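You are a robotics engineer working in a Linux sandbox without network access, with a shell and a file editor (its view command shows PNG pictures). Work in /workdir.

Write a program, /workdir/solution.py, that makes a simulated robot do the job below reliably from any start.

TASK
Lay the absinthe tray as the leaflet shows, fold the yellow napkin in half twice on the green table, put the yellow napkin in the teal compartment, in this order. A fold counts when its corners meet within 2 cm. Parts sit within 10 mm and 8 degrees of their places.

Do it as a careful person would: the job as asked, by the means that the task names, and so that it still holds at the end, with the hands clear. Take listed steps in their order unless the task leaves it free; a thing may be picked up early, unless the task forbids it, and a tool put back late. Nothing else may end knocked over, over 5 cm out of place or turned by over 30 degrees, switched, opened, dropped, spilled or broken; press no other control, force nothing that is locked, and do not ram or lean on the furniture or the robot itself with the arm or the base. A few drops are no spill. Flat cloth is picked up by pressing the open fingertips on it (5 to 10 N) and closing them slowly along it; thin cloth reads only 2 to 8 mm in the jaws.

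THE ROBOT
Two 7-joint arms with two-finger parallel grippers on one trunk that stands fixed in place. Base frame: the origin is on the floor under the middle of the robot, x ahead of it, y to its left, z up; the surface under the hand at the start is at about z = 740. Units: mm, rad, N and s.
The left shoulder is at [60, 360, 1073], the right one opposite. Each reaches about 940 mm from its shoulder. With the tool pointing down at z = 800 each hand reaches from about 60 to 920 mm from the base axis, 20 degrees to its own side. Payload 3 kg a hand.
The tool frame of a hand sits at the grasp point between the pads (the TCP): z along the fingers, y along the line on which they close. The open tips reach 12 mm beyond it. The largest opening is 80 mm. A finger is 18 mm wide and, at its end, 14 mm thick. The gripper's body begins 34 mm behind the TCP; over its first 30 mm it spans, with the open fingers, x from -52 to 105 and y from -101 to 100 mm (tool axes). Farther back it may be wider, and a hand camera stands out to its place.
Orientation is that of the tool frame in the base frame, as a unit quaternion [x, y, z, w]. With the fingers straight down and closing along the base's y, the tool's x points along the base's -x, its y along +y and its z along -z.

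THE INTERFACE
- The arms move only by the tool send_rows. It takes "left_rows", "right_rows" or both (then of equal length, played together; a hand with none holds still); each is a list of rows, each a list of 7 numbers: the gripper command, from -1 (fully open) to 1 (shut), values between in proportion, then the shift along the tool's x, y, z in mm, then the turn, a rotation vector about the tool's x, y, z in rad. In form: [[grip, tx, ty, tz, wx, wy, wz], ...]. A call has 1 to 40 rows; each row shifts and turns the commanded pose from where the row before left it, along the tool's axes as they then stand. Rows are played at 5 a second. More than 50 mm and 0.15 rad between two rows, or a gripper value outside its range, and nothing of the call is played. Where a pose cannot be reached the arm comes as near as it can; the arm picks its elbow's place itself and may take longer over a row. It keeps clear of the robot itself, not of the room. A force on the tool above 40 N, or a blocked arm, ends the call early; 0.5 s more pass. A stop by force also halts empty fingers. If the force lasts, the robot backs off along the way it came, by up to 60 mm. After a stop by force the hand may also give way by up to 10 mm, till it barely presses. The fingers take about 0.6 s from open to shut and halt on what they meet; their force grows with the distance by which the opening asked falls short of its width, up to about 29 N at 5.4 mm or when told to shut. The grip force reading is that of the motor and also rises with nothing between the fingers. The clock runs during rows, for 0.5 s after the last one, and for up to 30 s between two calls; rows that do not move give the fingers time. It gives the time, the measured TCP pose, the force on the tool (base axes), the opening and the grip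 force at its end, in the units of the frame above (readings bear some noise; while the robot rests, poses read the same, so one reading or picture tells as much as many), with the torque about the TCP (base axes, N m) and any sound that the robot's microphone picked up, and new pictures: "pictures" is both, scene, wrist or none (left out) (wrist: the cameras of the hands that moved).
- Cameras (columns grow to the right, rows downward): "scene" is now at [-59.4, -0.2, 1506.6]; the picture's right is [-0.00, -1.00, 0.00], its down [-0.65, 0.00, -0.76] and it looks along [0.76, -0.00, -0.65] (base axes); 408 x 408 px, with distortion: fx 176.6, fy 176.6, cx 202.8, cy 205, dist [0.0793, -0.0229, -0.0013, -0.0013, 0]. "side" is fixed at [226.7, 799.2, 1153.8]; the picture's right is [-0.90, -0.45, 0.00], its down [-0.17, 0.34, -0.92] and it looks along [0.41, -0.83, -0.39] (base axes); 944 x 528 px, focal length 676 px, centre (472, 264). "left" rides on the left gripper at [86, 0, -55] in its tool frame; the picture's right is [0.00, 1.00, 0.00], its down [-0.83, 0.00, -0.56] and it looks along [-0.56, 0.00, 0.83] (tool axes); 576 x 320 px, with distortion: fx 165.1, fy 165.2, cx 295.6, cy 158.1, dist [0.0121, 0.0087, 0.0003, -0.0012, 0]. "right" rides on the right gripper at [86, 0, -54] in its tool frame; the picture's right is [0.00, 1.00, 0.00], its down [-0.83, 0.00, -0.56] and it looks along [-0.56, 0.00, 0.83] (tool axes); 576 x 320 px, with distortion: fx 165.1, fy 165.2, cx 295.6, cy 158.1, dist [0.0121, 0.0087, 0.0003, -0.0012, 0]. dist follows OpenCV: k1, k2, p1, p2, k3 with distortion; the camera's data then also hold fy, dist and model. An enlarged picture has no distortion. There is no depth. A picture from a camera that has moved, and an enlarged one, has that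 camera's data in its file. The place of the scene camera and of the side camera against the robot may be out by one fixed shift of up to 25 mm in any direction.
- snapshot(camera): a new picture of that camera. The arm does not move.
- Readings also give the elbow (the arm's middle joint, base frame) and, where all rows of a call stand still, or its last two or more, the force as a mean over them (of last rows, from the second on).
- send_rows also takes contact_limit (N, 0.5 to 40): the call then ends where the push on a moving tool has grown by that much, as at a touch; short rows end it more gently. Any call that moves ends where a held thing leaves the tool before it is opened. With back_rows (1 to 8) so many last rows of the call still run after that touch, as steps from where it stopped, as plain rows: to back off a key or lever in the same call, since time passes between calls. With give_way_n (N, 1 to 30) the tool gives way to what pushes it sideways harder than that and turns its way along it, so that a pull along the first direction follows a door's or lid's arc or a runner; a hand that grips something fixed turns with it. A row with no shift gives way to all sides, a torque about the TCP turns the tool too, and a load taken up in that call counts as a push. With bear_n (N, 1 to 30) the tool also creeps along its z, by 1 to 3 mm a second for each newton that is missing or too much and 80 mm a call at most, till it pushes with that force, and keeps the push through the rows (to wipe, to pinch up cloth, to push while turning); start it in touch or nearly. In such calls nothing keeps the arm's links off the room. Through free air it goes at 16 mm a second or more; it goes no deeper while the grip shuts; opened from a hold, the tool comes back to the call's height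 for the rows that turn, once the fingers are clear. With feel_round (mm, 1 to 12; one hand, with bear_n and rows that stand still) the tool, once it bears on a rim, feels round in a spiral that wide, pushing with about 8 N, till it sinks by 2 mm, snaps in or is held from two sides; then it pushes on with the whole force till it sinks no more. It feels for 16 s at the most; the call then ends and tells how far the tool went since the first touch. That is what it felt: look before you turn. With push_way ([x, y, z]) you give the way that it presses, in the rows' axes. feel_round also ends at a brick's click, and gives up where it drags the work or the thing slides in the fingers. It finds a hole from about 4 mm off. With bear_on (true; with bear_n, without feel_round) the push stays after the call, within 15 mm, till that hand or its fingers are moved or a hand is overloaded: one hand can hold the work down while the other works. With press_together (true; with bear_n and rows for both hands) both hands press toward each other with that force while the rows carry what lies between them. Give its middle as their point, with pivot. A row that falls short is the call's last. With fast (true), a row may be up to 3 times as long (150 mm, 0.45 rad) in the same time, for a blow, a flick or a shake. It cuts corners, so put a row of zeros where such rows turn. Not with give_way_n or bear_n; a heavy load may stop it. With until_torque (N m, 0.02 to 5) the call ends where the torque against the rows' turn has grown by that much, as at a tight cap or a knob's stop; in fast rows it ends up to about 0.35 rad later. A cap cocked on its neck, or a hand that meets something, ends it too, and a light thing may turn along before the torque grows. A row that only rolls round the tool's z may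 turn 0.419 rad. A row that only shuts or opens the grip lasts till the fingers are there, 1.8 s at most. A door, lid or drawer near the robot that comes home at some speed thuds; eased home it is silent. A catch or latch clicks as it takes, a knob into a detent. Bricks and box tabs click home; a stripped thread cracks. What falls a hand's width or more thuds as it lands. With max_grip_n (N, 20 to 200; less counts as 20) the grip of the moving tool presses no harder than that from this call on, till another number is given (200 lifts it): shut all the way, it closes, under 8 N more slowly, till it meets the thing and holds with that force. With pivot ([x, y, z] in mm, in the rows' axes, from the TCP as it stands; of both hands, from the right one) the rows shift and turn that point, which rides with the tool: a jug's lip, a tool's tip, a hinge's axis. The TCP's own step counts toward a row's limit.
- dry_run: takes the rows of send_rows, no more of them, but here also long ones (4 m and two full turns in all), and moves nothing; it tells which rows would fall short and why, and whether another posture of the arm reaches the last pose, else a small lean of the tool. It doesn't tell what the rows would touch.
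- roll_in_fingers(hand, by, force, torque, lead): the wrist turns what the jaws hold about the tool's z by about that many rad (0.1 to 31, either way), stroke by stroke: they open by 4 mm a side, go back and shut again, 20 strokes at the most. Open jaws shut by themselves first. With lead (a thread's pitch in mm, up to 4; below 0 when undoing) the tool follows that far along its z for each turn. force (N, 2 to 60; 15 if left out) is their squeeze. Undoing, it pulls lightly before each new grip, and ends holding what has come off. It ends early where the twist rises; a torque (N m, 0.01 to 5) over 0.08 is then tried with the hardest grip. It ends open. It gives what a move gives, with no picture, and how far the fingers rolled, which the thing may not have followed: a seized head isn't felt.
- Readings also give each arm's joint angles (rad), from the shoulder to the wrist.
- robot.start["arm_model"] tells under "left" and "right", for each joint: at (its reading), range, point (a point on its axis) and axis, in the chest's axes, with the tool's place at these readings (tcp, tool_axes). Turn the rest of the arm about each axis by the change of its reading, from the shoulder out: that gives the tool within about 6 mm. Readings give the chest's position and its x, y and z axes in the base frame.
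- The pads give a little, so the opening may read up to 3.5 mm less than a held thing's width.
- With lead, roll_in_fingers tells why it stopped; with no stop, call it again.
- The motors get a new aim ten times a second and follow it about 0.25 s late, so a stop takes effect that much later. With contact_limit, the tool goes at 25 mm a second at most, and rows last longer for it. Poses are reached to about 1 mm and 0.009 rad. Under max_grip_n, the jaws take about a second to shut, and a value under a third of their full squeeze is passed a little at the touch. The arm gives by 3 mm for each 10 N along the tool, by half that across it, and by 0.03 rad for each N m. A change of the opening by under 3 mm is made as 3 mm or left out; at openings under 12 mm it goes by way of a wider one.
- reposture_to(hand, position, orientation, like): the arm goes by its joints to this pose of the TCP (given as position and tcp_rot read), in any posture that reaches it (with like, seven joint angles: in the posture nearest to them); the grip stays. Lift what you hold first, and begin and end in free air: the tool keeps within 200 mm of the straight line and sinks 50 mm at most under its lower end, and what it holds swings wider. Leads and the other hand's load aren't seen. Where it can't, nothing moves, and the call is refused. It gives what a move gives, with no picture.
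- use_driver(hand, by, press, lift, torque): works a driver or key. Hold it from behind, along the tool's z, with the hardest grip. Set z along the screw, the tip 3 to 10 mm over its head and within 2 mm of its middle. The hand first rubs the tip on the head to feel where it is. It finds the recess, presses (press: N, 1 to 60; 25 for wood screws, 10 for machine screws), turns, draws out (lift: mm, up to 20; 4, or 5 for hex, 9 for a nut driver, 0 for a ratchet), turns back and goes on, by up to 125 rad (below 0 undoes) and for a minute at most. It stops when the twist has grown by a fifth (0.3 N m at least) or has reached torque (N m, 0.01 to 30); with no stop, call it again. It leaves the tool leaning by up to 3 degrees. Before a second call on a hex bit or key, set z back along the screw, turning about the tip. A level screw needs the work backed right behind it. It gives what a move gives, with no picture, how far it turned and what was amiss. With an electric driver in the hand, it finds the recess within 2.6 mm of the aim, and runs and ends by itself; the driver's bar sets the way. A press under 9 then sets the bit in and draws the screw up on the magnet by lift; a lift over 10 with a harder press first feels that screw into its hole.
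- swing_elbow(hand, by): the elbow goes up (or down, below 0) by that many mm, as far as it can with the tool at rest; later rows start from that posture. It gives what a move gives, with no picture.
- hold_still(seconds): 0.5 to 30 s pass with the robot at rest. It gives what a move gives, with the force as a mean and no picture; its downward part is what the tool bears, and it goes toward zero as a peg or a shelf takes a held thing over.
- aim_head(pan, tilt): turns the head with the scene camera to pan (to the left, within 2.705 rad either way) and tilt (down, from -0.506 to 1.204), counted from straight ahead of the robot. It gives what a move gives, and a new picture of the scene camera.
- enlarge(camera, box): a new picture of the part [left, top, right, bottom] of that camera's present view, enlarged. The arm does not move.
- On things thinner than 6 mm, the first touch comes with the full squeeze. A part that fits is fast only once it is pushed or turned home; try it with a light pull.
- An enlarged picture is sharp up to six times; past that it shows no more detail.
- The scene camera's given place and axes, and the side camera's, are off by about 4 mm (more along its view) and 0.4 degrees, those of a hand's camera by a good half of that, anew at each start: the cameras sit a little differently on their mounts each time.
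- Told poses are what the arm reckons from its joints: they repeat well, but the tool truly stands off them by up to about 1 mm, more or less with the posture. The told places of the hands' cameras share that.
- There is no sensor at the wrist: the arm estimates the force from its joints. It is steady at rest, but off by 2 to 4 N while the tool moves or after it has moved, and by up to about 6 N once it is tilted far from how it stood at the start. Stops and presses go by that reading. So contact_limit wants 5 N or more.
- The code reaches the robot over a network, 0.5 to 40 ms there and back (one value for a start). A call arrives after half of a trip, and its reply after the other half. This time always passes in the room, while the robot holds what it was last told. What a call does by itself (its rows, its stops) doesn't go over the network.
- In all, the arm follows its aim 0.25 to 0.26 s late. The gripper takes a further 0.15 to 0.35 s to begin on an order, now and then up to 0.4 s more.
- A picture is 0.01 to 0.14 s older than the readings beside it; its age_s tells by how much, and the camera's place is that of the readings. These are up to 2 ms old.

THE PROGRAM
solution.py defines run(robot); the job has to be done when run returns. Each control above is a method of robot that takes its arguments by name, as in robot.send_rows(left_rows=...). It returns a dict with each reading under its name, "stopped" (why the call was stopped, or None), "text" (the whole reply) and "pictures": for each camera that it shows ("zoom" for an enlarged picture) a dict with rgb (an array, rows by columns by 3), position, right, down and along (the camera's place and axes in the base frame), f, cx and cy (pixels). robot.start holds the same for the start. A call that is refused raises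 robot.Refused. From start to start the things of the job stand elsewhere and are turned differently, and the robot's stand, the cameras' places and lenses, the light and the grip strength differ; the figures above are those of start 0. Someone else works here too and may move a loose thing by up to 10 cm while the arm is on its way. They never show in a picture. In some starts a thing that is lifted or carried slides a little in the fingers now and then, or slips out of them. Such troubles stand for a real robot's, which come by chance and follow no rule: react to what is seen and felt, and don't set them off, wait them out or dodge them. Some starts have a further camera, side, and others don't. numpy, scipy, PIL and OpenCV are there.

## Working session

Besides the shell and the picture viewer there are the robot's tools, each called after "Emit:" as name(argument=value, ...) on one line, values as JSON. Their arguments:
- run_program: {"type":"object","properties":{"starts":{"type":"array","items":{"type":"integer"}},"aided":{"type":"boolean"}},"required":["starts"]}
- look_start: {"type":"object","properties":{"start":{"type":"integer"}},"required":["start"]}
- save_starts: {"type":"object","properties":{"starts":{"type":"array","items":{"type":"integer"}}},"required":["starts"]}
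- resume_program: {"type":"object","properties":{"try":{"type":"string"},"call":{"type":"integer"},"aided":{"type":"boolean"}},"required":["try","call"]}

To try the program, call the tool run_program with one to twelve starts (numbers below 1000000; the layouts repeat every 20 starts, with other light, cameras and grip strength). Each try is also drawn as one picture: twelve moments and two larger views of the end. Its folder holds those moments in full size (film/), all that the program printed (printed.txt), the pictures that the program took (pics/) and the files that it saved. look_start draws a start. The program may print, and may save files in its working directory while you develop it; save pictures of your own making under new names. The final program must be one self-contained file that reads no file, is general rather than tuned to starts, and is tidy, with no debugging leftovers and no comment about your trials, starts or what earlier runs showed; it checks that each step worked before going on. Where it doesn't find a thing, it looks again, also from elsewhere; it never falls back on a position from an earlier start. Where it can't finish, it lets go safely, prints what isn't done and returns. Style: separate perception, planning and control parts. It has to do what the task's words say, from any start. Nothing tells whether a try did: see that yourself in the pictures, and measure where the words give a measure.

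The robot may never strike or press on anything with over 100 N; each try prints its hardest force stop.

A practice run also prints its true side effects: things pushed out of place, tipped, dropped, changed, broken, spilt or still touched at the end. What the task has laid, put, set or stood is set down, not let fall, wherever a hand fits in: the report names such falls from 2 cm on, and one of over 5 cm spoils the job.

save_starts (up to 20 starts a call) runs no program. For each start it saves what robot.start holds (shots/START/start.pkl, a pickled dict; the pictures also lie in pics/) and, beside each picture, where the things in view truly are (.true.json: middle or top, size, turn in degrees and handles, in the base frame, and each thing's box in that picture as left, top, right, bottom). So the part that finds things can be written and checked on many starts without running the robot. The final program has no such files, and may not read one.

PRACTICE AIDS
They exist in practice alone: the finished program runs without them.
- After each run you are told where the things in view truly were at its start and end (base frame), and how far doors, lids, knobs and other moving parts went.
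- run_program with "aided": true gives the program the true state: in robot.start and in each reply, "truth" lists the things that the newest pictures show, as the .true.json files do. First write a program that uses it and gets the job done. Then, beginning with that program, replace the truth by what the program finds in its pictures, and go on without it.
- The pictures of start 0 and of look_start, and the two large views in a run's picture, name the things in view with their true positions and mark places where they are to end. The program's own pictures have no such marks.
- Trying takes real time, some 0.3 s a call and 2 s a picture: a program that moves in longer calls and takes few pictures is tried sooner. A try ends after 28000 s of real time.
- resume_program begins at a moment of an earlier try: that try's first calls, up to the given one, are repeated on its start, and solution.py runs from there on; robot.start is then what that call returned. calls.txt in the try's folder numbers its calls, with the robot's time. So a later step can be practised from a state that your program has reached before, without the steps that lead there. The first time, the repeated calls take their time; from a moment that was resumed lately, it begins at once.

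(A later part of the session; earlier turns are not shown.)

```bash
cd /workdir && ls -la . src dev | head -150 && wc -l src/*
```

```text
.:
total 104
drwxr-xr-x   8 agent agent  4096 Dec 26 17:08 .
drwxr-xr-x  22 root  root   4096 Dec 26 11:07 ..
drwxr-xr-x   2 agent agent  4096 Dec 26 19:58 dev
drwxr-xr-x   2 agent agent  4096 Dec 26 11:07 pics
drwxr-xr-x 284 agent agent 12288 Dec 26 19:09 runs
drwxr-xr-x  22 agent agent  4096 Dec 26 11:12 shots
-rw-r--r--   1 agent agent 63072 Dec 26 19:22 solution.py
drwxr-xr-x   2 agent agent  4096 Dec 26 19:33 src
drwxr-xr-x   3 agent agent  4096 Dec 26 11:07 start0

dev:
total 352
drwxr-xr-x 2 agent agent  4096 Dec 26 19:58 .
drwxr-xr-x 8 agent agent  4096 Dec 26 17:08 ..
-rw-r--r-- 1 agent agent  7833 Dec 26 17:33 aided_eyes.py
-rwxr-xr-x 1 agent agent   200 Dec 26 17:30 b_aided.sh
-rw-r--r-- 1 agent agent  3954 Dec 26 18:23 c1.py
-rw-r--r-- 1 agent agent  6107 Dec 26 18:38 c2.py
-rw-r--r-- 1 agent agent  3393 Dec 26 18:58 c3.py
-rw-r--r-- 1 agent agent  6391 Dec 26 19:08 c4.py
-rw-r--r-- 1 agent agent  1083 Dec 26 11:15 e1.py
-rw-r--r-- 1 agent agent   380 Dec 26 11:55 e10.py
-rw-r--r-- 1 agent agent  1688 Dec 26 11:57 e11.py
-rw-r--r-- 1 agent agent   426 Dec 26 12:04 e12.py
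-rw-r--r-- 1 agent agent   515 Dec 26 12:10 e13.py
-rw-r--r-- 1 agent agent  1404 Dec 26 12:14 e14.py
-rw-r--r-- 1 agent agent  1213 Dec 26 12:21 e15.py
-rw-r--r-- 1 agent agent  1021 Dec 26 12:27 e16.py
-rw-r--r-- 1 agent agent  1200 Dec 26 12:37 e17.py
-rw-r--r-- 1 agent agent  1715 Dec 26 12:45 e18.py
-rw-r--r-- 1 agent agent  1357 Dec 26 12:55 e19.py
-rw-r--r-- 1 agent agent  1583 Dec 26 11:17 e2.py
-rw-r--r-- 1 agent agent   983 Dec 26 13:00 e20.py
-rw-r--r-- 1 agent agent   601 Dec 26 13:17 e21.py
-rw-r--r-- 1 agent agent   431 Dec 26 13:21 e22.py
-rw-r--r-- 1 agent agent   483 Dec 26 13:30 e23.py
-rw-r--r-- 1 agent agent   471 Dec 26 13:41 e24.py
-rw-r--r-- 1 agent agent   656 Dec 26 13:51 e25.py
-rw-r--r-- 1 agent agent   152 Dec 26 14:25 e26.py
-rw-r--r-- 1 agent agent   402 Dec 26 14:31 e27.py
-rw-r--r-- 1 agent agent   299 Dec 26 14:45 e28.py
-rw-r--r-- 1 agent agent   254 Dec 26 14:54 e29.py
-rw-r--r-- 1 agent agent  1102 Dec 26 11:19 e3.py
-rw-r--r-- 1 agent agent   627 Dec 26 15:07 e30.py
-rw-r--r-- 1 agent agent   243 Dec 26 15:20 e31.py
-rw-r--r-- 1 agent agent   823 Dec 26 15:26 e32.py
-rw-r--r-- 1 agent agent   590 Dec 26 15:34 e33.py
-rw-r--r-- 1 agent agent   674 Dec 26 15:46 e34.py
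-rw-r--r-- 1 agent agent   639 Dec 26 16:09 e35.py
-rw-r--r-- 1 agent agent  1382 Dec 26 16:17 e36.py
-rw-r--r-- 1 agent agent   682 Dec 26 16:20 e37.py
-rw-r--r-- 1 agent agent   797 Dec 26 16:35 e38.py
-rw-r--r-- 1 agent agent  1133 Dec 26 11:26 e4.py
-rw-r--r-- 1 agent agent  1767 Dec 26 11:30 e5.py
-rw-r--r-- 1 agent agent  1175 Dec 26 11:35 e6.py
-rw-r--r-- 1 agent agent   827 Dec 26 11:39 e7.py
-rw-r--r-- 1 agent agent   808 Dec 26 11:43 e8.py
-rw-r--r-- 1 agent agent  1836 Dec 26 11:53 e9.py
-rwxr-xr-x 1 agent agent   756 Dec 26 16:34 f2.py
-rw-r--r-- 1 agent agent  5540 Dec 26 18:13 fake.py
-rw-r--r-- 1 agent agent   533 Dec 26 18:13 fk.sh
-rw-r--r-- 1 agent agent   878 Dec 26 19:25 geo.py
-rw-r--r-- 1 agent agent  1373 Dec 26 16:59 h1.py
-rwxr-xr-x 1 agent agent  1069 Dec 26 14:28 hand.py
-rw-r--r-- 1 agent agent  1572 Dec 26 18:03 k1.py
-rw-r--r-- 1 agent agent 44399 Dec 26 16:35 lib.py
-rwxr-xr-x 1 agent agent   558 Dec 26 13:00 logs.py
-rwxr-xr-x 1 agent agent  1207 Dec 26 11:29 mont.py
-rw-r--r-- 1 agent agent  1731 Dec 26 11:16 off.py
-rw-r--r-- 1 agent agent  2916 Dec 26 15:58 p1.py
-rw-r--r-- 1 agent agent  1051 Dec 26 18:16 pk.py
-rw-r--r-- 1 agent agent   845 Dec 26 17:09 plan_test.py
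-rw-r--r-- 1 agent agent  1219 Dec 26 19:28 prof.py
-rw-r--r-- 1 agent agent  1599 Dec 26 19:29 pv.py
-rwxr-xr-x 1 agent agent    64 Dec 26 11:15 run.sh
-rwxr-xr-x 1 agent agent   563 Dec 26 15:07 stat.py
-rwxr-xr-x 1 agent agent   927 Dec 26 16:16 strip.py
-rw-r--r-- 1 agent agent  1400 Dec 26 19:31 t_find.py
-rw-r--r-- 1 agent agent   931 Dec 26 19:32 t_held.py
-rw-r--r-- 1 agent agent  1128 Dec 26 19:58 t_sp.py
-rw-r--r-- 1 agent agent  1148 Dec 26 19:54 t_surv.py
-rw-r--r-- 1 agent agent   609 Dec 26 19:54 t_surv2.py
-rw-r--r-- 1 agent agent   642 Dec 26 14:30 tr.py
-rw-r--r-- 1 agent agent  1357 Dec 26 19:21 trace.py
-rw-r--r-- 1 agent agent   545 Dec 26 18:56 wid.py

src:
total 88
drwxr-xr-x 2 agent agent  4096 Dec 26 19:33 .
drwxr-xr-x 8 agent agent  4096 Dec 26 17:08 ..
-rw-r--r-- 1 agent agent  2131 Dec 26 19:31 0_head.py
-rw-r--r-- 1 agent agent  3002 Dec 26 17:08 1_geometry.py
-rw-r--r-- 1 agent agent 12205 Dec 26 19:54 2_perception.py
-rw-r--r-- 1 agent agent 18039 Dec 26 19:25 3_planning.py
-rw-r--r-- 1 agent agent  8198 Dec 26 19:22 3b_cloth_planning.py
-rw-r--r-- 1 agent agent  4930 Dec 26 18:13 4_control.py
-rw-r--r-- 1 agent agent  7294 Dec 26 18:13 5_task.py
-rw-r--r-- 1 agent agent 10288 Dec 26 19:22 6_cloth.py
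   58 src/0_head.py
   98 src/1_geometry.py
  238 src/2_perception.py
  348 src/3_planning.py
  152 src/3b_cloth_planning.py
  106 src/4_control.py
  163 src/5_task.py
  208 src/6_cloth.py
 1371 total
```

```bash
cd /workdir && cat src/0_head.py src/1_geometry.py src/2_perception.py
```

```text
"""Lay the absinthe tray, fold the napkin twice and put it in the teal compartment.

Units are mm and rad. A pose is [x, y, z, yaw, pitch, roll] of a tool in the base frame, with
all angles zero for fingers down and the camera toward the robot. A frame is [x, y, z, yaw] of
an upright thing, taken at the middle of its foot.
"""
import itertools
import math
from collections import namedtuple

import cv2
import numpy as np
from scipy import ndimage, optimize
from scipy.spatial.transform import Rotation

# ======================================================================== the things

HANDS = ('left', 'right')
SIDE = {'left': 1, 'right': -1}
OTHER = {'left': 'right', 'right': 'left'}
UP = np.array([0.0, 0.0, 1.0])
DEG = math.pi / 180

TABLE = 740.0
PARTS = ('carafe', 'saucer', 'glass', 'spoon', 'cube')  # in the leaflet's order
HEIGHT = {'carafe': 108, 'saucer': 18, 'glass': 127, 'spoon': 4, 'cube': 16, 'rest': 18}
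SYMMETRY = {'carafe': 24, 'saucer': 24, 'glass': 24, 'spoon': 1, 'cube': 4}

# In the tray's frame y points to the end with the rings; in the spoon's, x points to its tip.
SMALL_RING = (61.4, 103.8, 6.0)
LARGE_RING = (-39.5, 103.8, 6.0)
COMPARTMENT = (0.0, -66.0, 6.0)
SAUCER_FLOOR = 5.0
BLADE_MIDDLE = 25.3
BLADE_TOP = 2.0

# Upright prisms that enclose each thing: x, y, half length, half width, rounding, top.
SOLIDS = {
    'table': [(350, 0, 350, 2000, 0, 0)],
    'carafe': [(0, 0, 0, 0, 27, 80), (0, 0, 0, 0, 17, 108)],
    'saucer': [(0, 0, 0, 0, 55, 18)],
    'glass': [(0, 0, 0, 0, 37, 127)],
    'spoon': [(-42, 0, 33, 5, 1, 4), (33, 0, 27, 4, 16, 4)],
    'cube': [(0, 0, 8, 8, 0, 16)],
    'rest': [(0, 0, 120, 25, 0, 18)],
    'tray': [(0, 0, 107, 172, 0, 6), (104.5, 0, 3, 172, 0, 22), (-104.5, 0, 3, 172, 0, 22),
             (0, 169.5, 107, 3, 0, 22), (0, -169.5, 107, 3, 0, 22), (0, 38, 107, 4, 0, 22)],
    'leaflet': [(100 + s / 2, 0, 100 - s / 2, 212, 0, 1.75 * (s + 25)) for s in range(0, 150, 25)],
}


class Trouble(Exception):
    """A step went wrong in a way that another look and another try may mend."""


class Unfinished(Exception):
    """A step could not be done."""


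# ======================================================================== geometry

def unit(vector):
    return np.asarray(vector, float) / np.linalg.norm(vector)


def heading(angle):
    return np.array([math.cos(angle), math.sin(angle), 0.0])


def bearing(vector):
    return math.atan2(vector[1], vector[0])


def wrap(angle, period=2 * math.pi):
    return (angle + period / 2) % period - period / 2


def distance(a, b):
    """Distance as seen from above."""
    return math.hypot(a[0] - b[0], a[1] - b[1])


def pose_at(point, yaw=0.0, pitch=0.0, roll=0.0):
    return np.array([*point[:3], yaw, pitch, roll], float)


def shifted(pose, by):
    moved = np.array(pose, float)
    moved[..., :3] += by
    return moved


def placed(frame, local):
    """Points, frames or poses given in a thing's frame, in the base frame."""
    local = np.asarray(local, float)
    cos, sin = math.cos(frame[3]), math.sin(frame[3])
    world = local.copy()
    world[..., 0] = cos * local[..., 0] - sin * local[..., 1]
    world[..., 1] = sin * local[..., 0] + cos * local[..., 1]
    world[..., :4] += np.asarray(frame)[:min(4, local.shape[-1])]
    return world


def seen_from(frame, world):
    """The inverse of placed."""
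    local = np.array(world, float)
    local[..., :3] -= frame[:3]
    return placed((0, 0, 0, -frame[3]), local)


def tool_axes(poses):
    """Rotation matrices of poses. Pitch leans the hand to its camera, roll to its +y side."""
    angles = np.asarray(poses)[..., 3:6]
    turns = Rotation.from_euler('ZYX', angles.reshape(-1, 3) * [1, -1, 1] + [0, math.pi, 0])
    return turns.as_matrix().reshape(angles.shape[:-1] + (3, 3))


def shoulder(hand):
    return np.array([60.0, 360.0 * SIDE[hand], 1073.0])


def wrist_twist(hand, poses):
    """How far the last joint stands from the middle of its range."""
    arm = poses[..., :3] - shoulder(hand)
    return poses[..., 3] - np.arctan2(arm[..., 1], arm[..., 0]) + SIDE[hand] * math.pi / 4


def wound(hand, poses):
    """The same poses, with whole turns added so that the yaw lies in the wrist's range."""
    poses = np.array(poses, float)
    twist = wrist_twist(hand, poses)
    poses[..., 3] += wrap(twist) - twist
    return poses


def divided(poses, counts):
    """The points of a broken line after its first, with each leg cut into so many steps."""
    return np.concatenate([np.linspace(a, b, n + 1)[1:]
                           for a, b, n in zip(poses, poses[1:], counts)])


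def step_counts(poses, step, turn):
    legs = np.diff(poses, axis=0)
    need = np.maximum(np.linalg.norm(legs[:, :3], axis=1) / step,
                      np.abs(legs[:, 3:6]).sum(axis=1) / turn)
    return np.maximum(1, np.ceil(need)).astype(int)


def ring(radius, z, count):
    angles = np.linspace(0, 2 * math.pi, count, endpoint=False)
    return np.stack([radius * np.cos(angles), radius * np.sin(angles), np.full(count, z)], axis=1)


def lattice(*ranges):
    return np.array(list(itertools.product(*ranges)), float)


# ======================================================================== perception

Layer = namedtuple('Layer', 'z lines colour weight', defaults=(None, 1))
Match = namedtuple('Match', 'fit frame')

# Tints are log(red / green), log(blue / green) and log(green), counted from those of the table.
COLOURS = {
    'green': ((0, 0, -0.1), (0.2, 0.2, 1.2)),
    'yellow': ((0.47, -0.95, 0.3), (0.3, 0.55, 1.3)),
    'white': ((0.28, 0.17, 0.9), (0.2, 0.2, 0.7)),
    'paper': ((0.28, 0.13, 0.6), (0.2, 0.2, 0.7)),
    'wood': ((0.56, -0.19, 0.2), (0.22, 0.22, 0.9)),
    'teal': ((-0.42, 0.33, 0), (0.3, 0.25, 1)),
}


def circle(radius, x=0, y=0):
    return (ring(radius, 0, 36)[[*range(36), 0], :2] + [x, y]).tolist()


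def mirrored(half):
    """A closed outline from its half at positive y, given with x falling."""
    return [*half, *[(x, -y) for x, y in reversed(half)], half[0]]


def box(length, width, x=0, y=0):
    return np.add(mirrored([(length, width), (-length, width)]), [x, y]).tolist()


SPOON_OUTLINE = mirrored([(75.5, 0), (60, 10.8), (18, 19.6), (13, 19.6), (7, 17.6), (-10.5, 6),
                          (-11, 4.1), (-71, 5.9), (-75.5, 2.5)])
SPOON_SLOTS = [box(4, 1.1, x, y) for x in (7.7, 19.8, 31.9, 44) for y in (-6.9, 0, 6.9)]
RINGS = [circle(58.2, *LARGE_RING[:2]), circle(30.5, *SMALL_RING[:2])]

# What a camera above sees of each thing: level lines, counterclockwise round their colour.
MODELS = {
    'table': [Layer(0, [[(0, 400), (0, -400)]], 'green')],
    'leaflet': [Layer(1, [[(0, 210), (0, -210)]], 'paper'),
                Layer(9, [[(10, 210), (0, 210)], [(0, -210), (10, -210)]], 'paper', 0.5)],
    'tray': [Layer(6, [box(99, 98, *COMPARTMENT[:2])], 'teal', 0.5), Layer(6, RINGS),
             Layer(21, [box(106, 171)])],
    'rest': [Layer(6, [box(120, 25)], 'wood')],
    'carafe': [Layer(107.5, [circle(11.6)], 'wood'), Layer(50, [circle(27)], None, 0.5),
               Layer(1, [circle(26.5)], None, 0.5)],
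    'saucer': [Layer(15, [circle(50)], 'white'), Layer(18.5, [circle(53.8)])],
    'glass': [Layer(127.3, [circle(36.4)], None, 2), Layer(102, [circle(33.4)]),
              Layer(47, [circle(19.8)]), Layer(3, [circle(32.3)])],
    'spoon': [Layer(2, [SPOON_OUTLINE], None, 2), Layer(2, SPOON_SLOTS)],
    'cube': [Layer(16, [box(8, 8)], 'white'), Layer(16, [box(8, 8)]), Layer(0, [box(8, 8)])],
}
CELL = {'table': 3, 'leaflet': 5, 'tray': 6, 'rest': 5, 'saucer': 3, 'spoon': 3}  # else 2 mm
PAD_CORNER = (8.1, 50.0, -4.9)  # of an open finger, where it is nearest to the camera
PAD_EDGES = [(-13, -7.4), (0, 0), (0, -1.5), (10, -7.3)]  # as seen from 100 mm


class Patch:
    """A level grid of square cells; its rows run along x and its columns along y."""

    def __init__(self, centre, reach, cell):
        self.half = np.ceil(np.broadcast_to(reach, 2) / cell).astype(int)
        self.origin, self.cell = np.asarray(centre)[:3] - [*self.half * cell, 0], cell
        self.size = tuple((2 * self.half[::-1] + 1).tolist())

    def points(self, rows, columns):
        return self.origin + self.cell * np.stack([rows, columns, 0 * rows], axis=-1)


class View:
    """A picture without distortion, and the camera that took it."""

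    def __init__(self, picture, place, axes):
        self.rgb, self.place, self.axes = picture['rgb'], np.asarray(place, float), axes
        f, cx, cy = picture['f'], picture['cx'] - 0.5, picture['cy'] - 0.5
        self.lens = np.array([[f, 0, cx], [0, f, cy], [0, 0, 1]])
        red, green, blue = np.log(self.rgb.astype('f4') + 6).transpose(2, 0, 1)
        self.tints = np.dstack([red - green, blue - green, green])
        self.clear = np.ones(self.rgb.shape[:2], 'f4')

    def pixels(self, points):
        seen = (points - self.place) @ self.axes.T @ self.lens.T
        return seen[..., :2] / np.maximum(seen[..., 2:], 1)

    def rays(self, pixels):
        pixels = np.concatenate([pixels, np.ones_like(pixels[..., :1])], axis=-1)
        return pixels @ np.linalg.inv(self.lens).T @ self.axes

    def hide(self, points):
        """Leaves out what lies behind the hull of the points."""
        hull = cv2.convexHull(np.clip(self.pixels(points), -1e4, 1e4).astype('i4'))
        cv2.fillConvexPoly(self.clear, hull, 0)

    def cross_out(self, model, frame):
        """Leaves out the edges of a thing that has been found, lest they pass for another's."""
        for layer in model:
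            for line in layer.lines:
                pixels = self.pixels(placed(frame, [(x, y, layer.z) for x, y in line]))
                cv2.polylines(self.clear, [np.clip(pixels, -1e4, 1e4).astype('i4')], False, 0, 5)

    def table_tint(self):
        red, blue, _ = self.tints.transpose(2, 0, 1)
        return self.tints[(red < -0.08) & (red > -0.45) & (blue < -0.15) & (blue > -0.6)]

    def plan(self, image, patch):
        """An image of this view laid onto a patch, and where the view covers it."""
        cells = np.column_stack([(0, patch.cell, 0), (patch.cell, 0, 0), patch.origin - self.place])
        mapping = self.lens @ self.axes @ cells
        flags = cv2.INTER_LINEAR | cv2.WARP_INVERSE_MAP
        return (cv2.warpPerspective(image, mapping, patch.size, None, flags, cv2.BORDER_REPLICATE),
                cv2.warpPerspective(self.clear, mapping, patch.size, None, flags))

    def likeness(self, colour, tints=None):
        middle, spread = np.float32(COLOURS[colour])
        apart = ((self.tints if tints is None else tints) - middle) / spread
        return np.clip(2 - 1.5 * np.sqrt(np.einsum('ijk,ijk->ij', apart, apart)), 0, 1)

    def evidence(self, patch, colour):
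        """Per cell: the doubled direction of any edge there, however faint, and the colour."""
        distance = abs(self.place[2] - patch.origin[2])
        fine = int(np.clip(round(patch.cell * self.lens[0, 0] / distance / 1.3), 1, 4))
        middle = patch.points(*patch.half)
        finer = Patch(middle, (patch.half * fine + fine // 2 - 0.01) * patch.cell / fine,
                      patch.cell / fine)
        tints, clear = self.plan(cv2.GaussianBlur(self.tints, (0, 0), 0.7), finer)
        dx, dy = (cv2.Sobel(tints, -1, *order, scale=1 / 8) for order in ((0, 1), (1, 0)))
        xx, yy, xy = (np.einsum('ijk,ijk->ij', a, b) for a, b in ((dx, dx), (dy, dy), (dx, dy)))
        layers = np.dstack([xx - yy, 2 * xy, xx + yy, clear])
        layers = cv2.GaussianBlur(cv2.resize(layers, patch.size, interpolation=cv2.INTER_AREA),
                                  (0, 0), 0.7)
        clear = (layers[..., 3:] > 0.95).astype('f4')
        if not clear.any():
            return 0, clear
        edges = layers[..., :2] / (layers[..., 2:3] + 4 * np.median(layers[..., 2:3][clear > 0]))
        shade = (cv2.resize(self.likeness(colour, tints), patch.size, interpolation=cv2.INTER_AREA)
                 if colour else 0 * clear)
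        return np.dstack([edges, shade]) * clear, clear


def extent(layer):
    return np.linalg.norm(np.concatenate(layer.lines), axis=1).max()


def templates(layer, yaws, cell, half):
    """For each yaw, the evidence that a layer should leave, as weights per cell."""
    pieces = []
    for line in layer.lines:
        corners = np.array(line) @ [1, 1j] / cell
        counts = np.ceil(2 * np.abs(np.diff(corners))).astype(int)
        pieces.append(np.append(corners[0], divided(corners, counts)))
    middles = np.concatenate([(piece[1:] + piece[:-1]) / 2 for piece in pieces])
    steps = np.concatenate([np.diff(piece) for piece in pieces])
    shares = layer.weight * np.abs(steps) / np.abs(steps).sum()
    for turn in np.exp(1j * yaws):
        points, outward = middles * turn + half * (1 + 1j), -1j * turn * steps / np.abs(steps)
        marks = [(0, points, (outward ** 2).real), (1, points, (outward ** 2).imag)]
        if layer.colour:
            marks += [(2, points - side * outward * max(1, 2 / cell), side) for side in (1, -1)]
        weights = np.zeros((2 * half + 1, 2 * half + 1, 3), 'f4')
        for kind, at, value in marks:
            np.add.at(weights, (np.rint(at.real).astype(int), np.rint(at.imag).astype(int), kind),
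                      value * shares)
        yield weights


def search(model, views, frame, reach, turns, cell):
    """Where near a frame, and in which of the turns from it, a model fits the views best."""
    yaws, reach = frame[3] + np.asarray(turns, float), np.ceil(np.broadcast_to(reach, 2) / cell)
    fits = np.zeros((len(yaws), *(2 * reach + 1).astype(int)), 'f4')
    for layer in model:
        half = int((extent(layer) + 2) / cell) + 3
        patch = Patch(frame[:3] + UP * layer.z, (reach + half - 0.01) * cell, cell)
        found, cover = map(sum, zip(*(view.evidence(patch, layer.colour) for view in views)))
        found = np.zeros(3, 'f4') + found / np.maximum(cover, 1)
        for fit, weights in zip(fits, templates(layer, yaws, cell, half)):
            fit += cv2.matchTemplate(found, weights, cv2.TM_CCORR)
    fits /= sum(layer.weight * (2 if layer.colour else 1) for layer in model)
    peak = np.array(np.unravel_index(fits.argmax(), fits.shape))
    low = np.maximum(peak - 3, 0)
    near = fits[tuple(slice(a, b + 4) for a, b in zip(low, peak))]
    turn, *cells = low + ndimage.center_of_mass(np.maximum(near - fits.max() * 0.9, 1e-9))
    return Match(float(fits.max()), np.array([*frame[:2] + (cells - reach) * cell, frame[2],
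                                              np.interp(turn, range(len(yaws)), yaws)]))


def locate(name, views, frame, reach, swing):
    """The best match for a thing within a reach and a turn of a frame, coarse and then fine."""
    model, cell = MODELS[name], CELL.get(name, 2)
    swing = min(swing, math.pi / SYMMETRY.get(name, 1)) * (SYMMETRY.get(name) != 24)
    for cell in (cell, cell / 4):
        step = 1.2 * cell / max(map(extent, model))
        count = math.ceil(swing / step)
        match = search(model, views, frame, reach, step * np.arange(-count, count + 1), cell)
        frame, reach, swing = match.frame, np.minimum(reach, 2 * cell), min(swing, step)
    return match


class Camera:
    """A hand's camera. Its mount is a little off, so it is measured against the fingers."""

    def __init__(self, robot, arms, hand):
        self.robot, self.arms, self.hand = robot, arms, hand
        self.whole, self.tint = robot.start['pictures'][hand], None
        pose = arms.pose(hand)
        self.place = (self.whole['position'] - pose[:3]) @ tool_axes(pose)
        self.axes = picture_axes(self.whole) @ tool_axes(pose)

    def calibrate(self, pictures):
        """Takes pictures in which the open fingers stand before changing ground."""
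        views = [View(picture, 100 * UP, np.array([[0, 1, 0], [1, 0, 0], -UP]))
                 for picture in pictures]
        self.tint = np.median(np.concatenate([view.table_tint() for view in views]), axis=0)
        ends = []
        for side in (1, -1):
            model = [Layer(0, [np.multiply(PAD_EDGES, (1, side))])]
            down, right = search(model, views, np.array([44, 60 * side, 0, 0]), 9, [0], 0.4).frame[:2]
            ends.append(np.array([right, down, 100]))
        middle = (ends[0] + ends[1]) * PAD_CORNER[1] / (ends[0][0] - ends[1][0])
        self.ends = ends
        self.place = np.multiply(PAD_CORNER, (1, 0, 1)) - middle @ self.axes

    def view(self, picture, pose, opening):
        axes = tool_axes(pose)
        view = View(picture, pose[:3] + axes @ self.place, self.axes @ axes.T)
        view.tints -= self.tint
        half = opening / 2
        for side in (1, -1):
            for part in ((half - 1, half + 15, 13), (half - 1, half + 15, -8)), \
                        ((half + 7, half + 17, -5), (half + 14, half + 34, -36)):
                corners = [(x, y * side, z) for x in (-12, 12) for *ys, z in part for y in ys]
                view.hide(pose[:3] + corners @ axes.T)
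        view.hide(pose[:3] + lattice((-900, 16), (-900, 900), (-35,)) @ axes.T)
        grid = np.dstack(np.meshgrid(*map(np.arange, view.clear.shape[::-1]))).astype('f4')
        view.clear *= view.rays(grid)[..., 2] < -0.1
        return view


def picture_axes(picture):
    return np.array([picture['right'], picture['down'], picture['along']])
```

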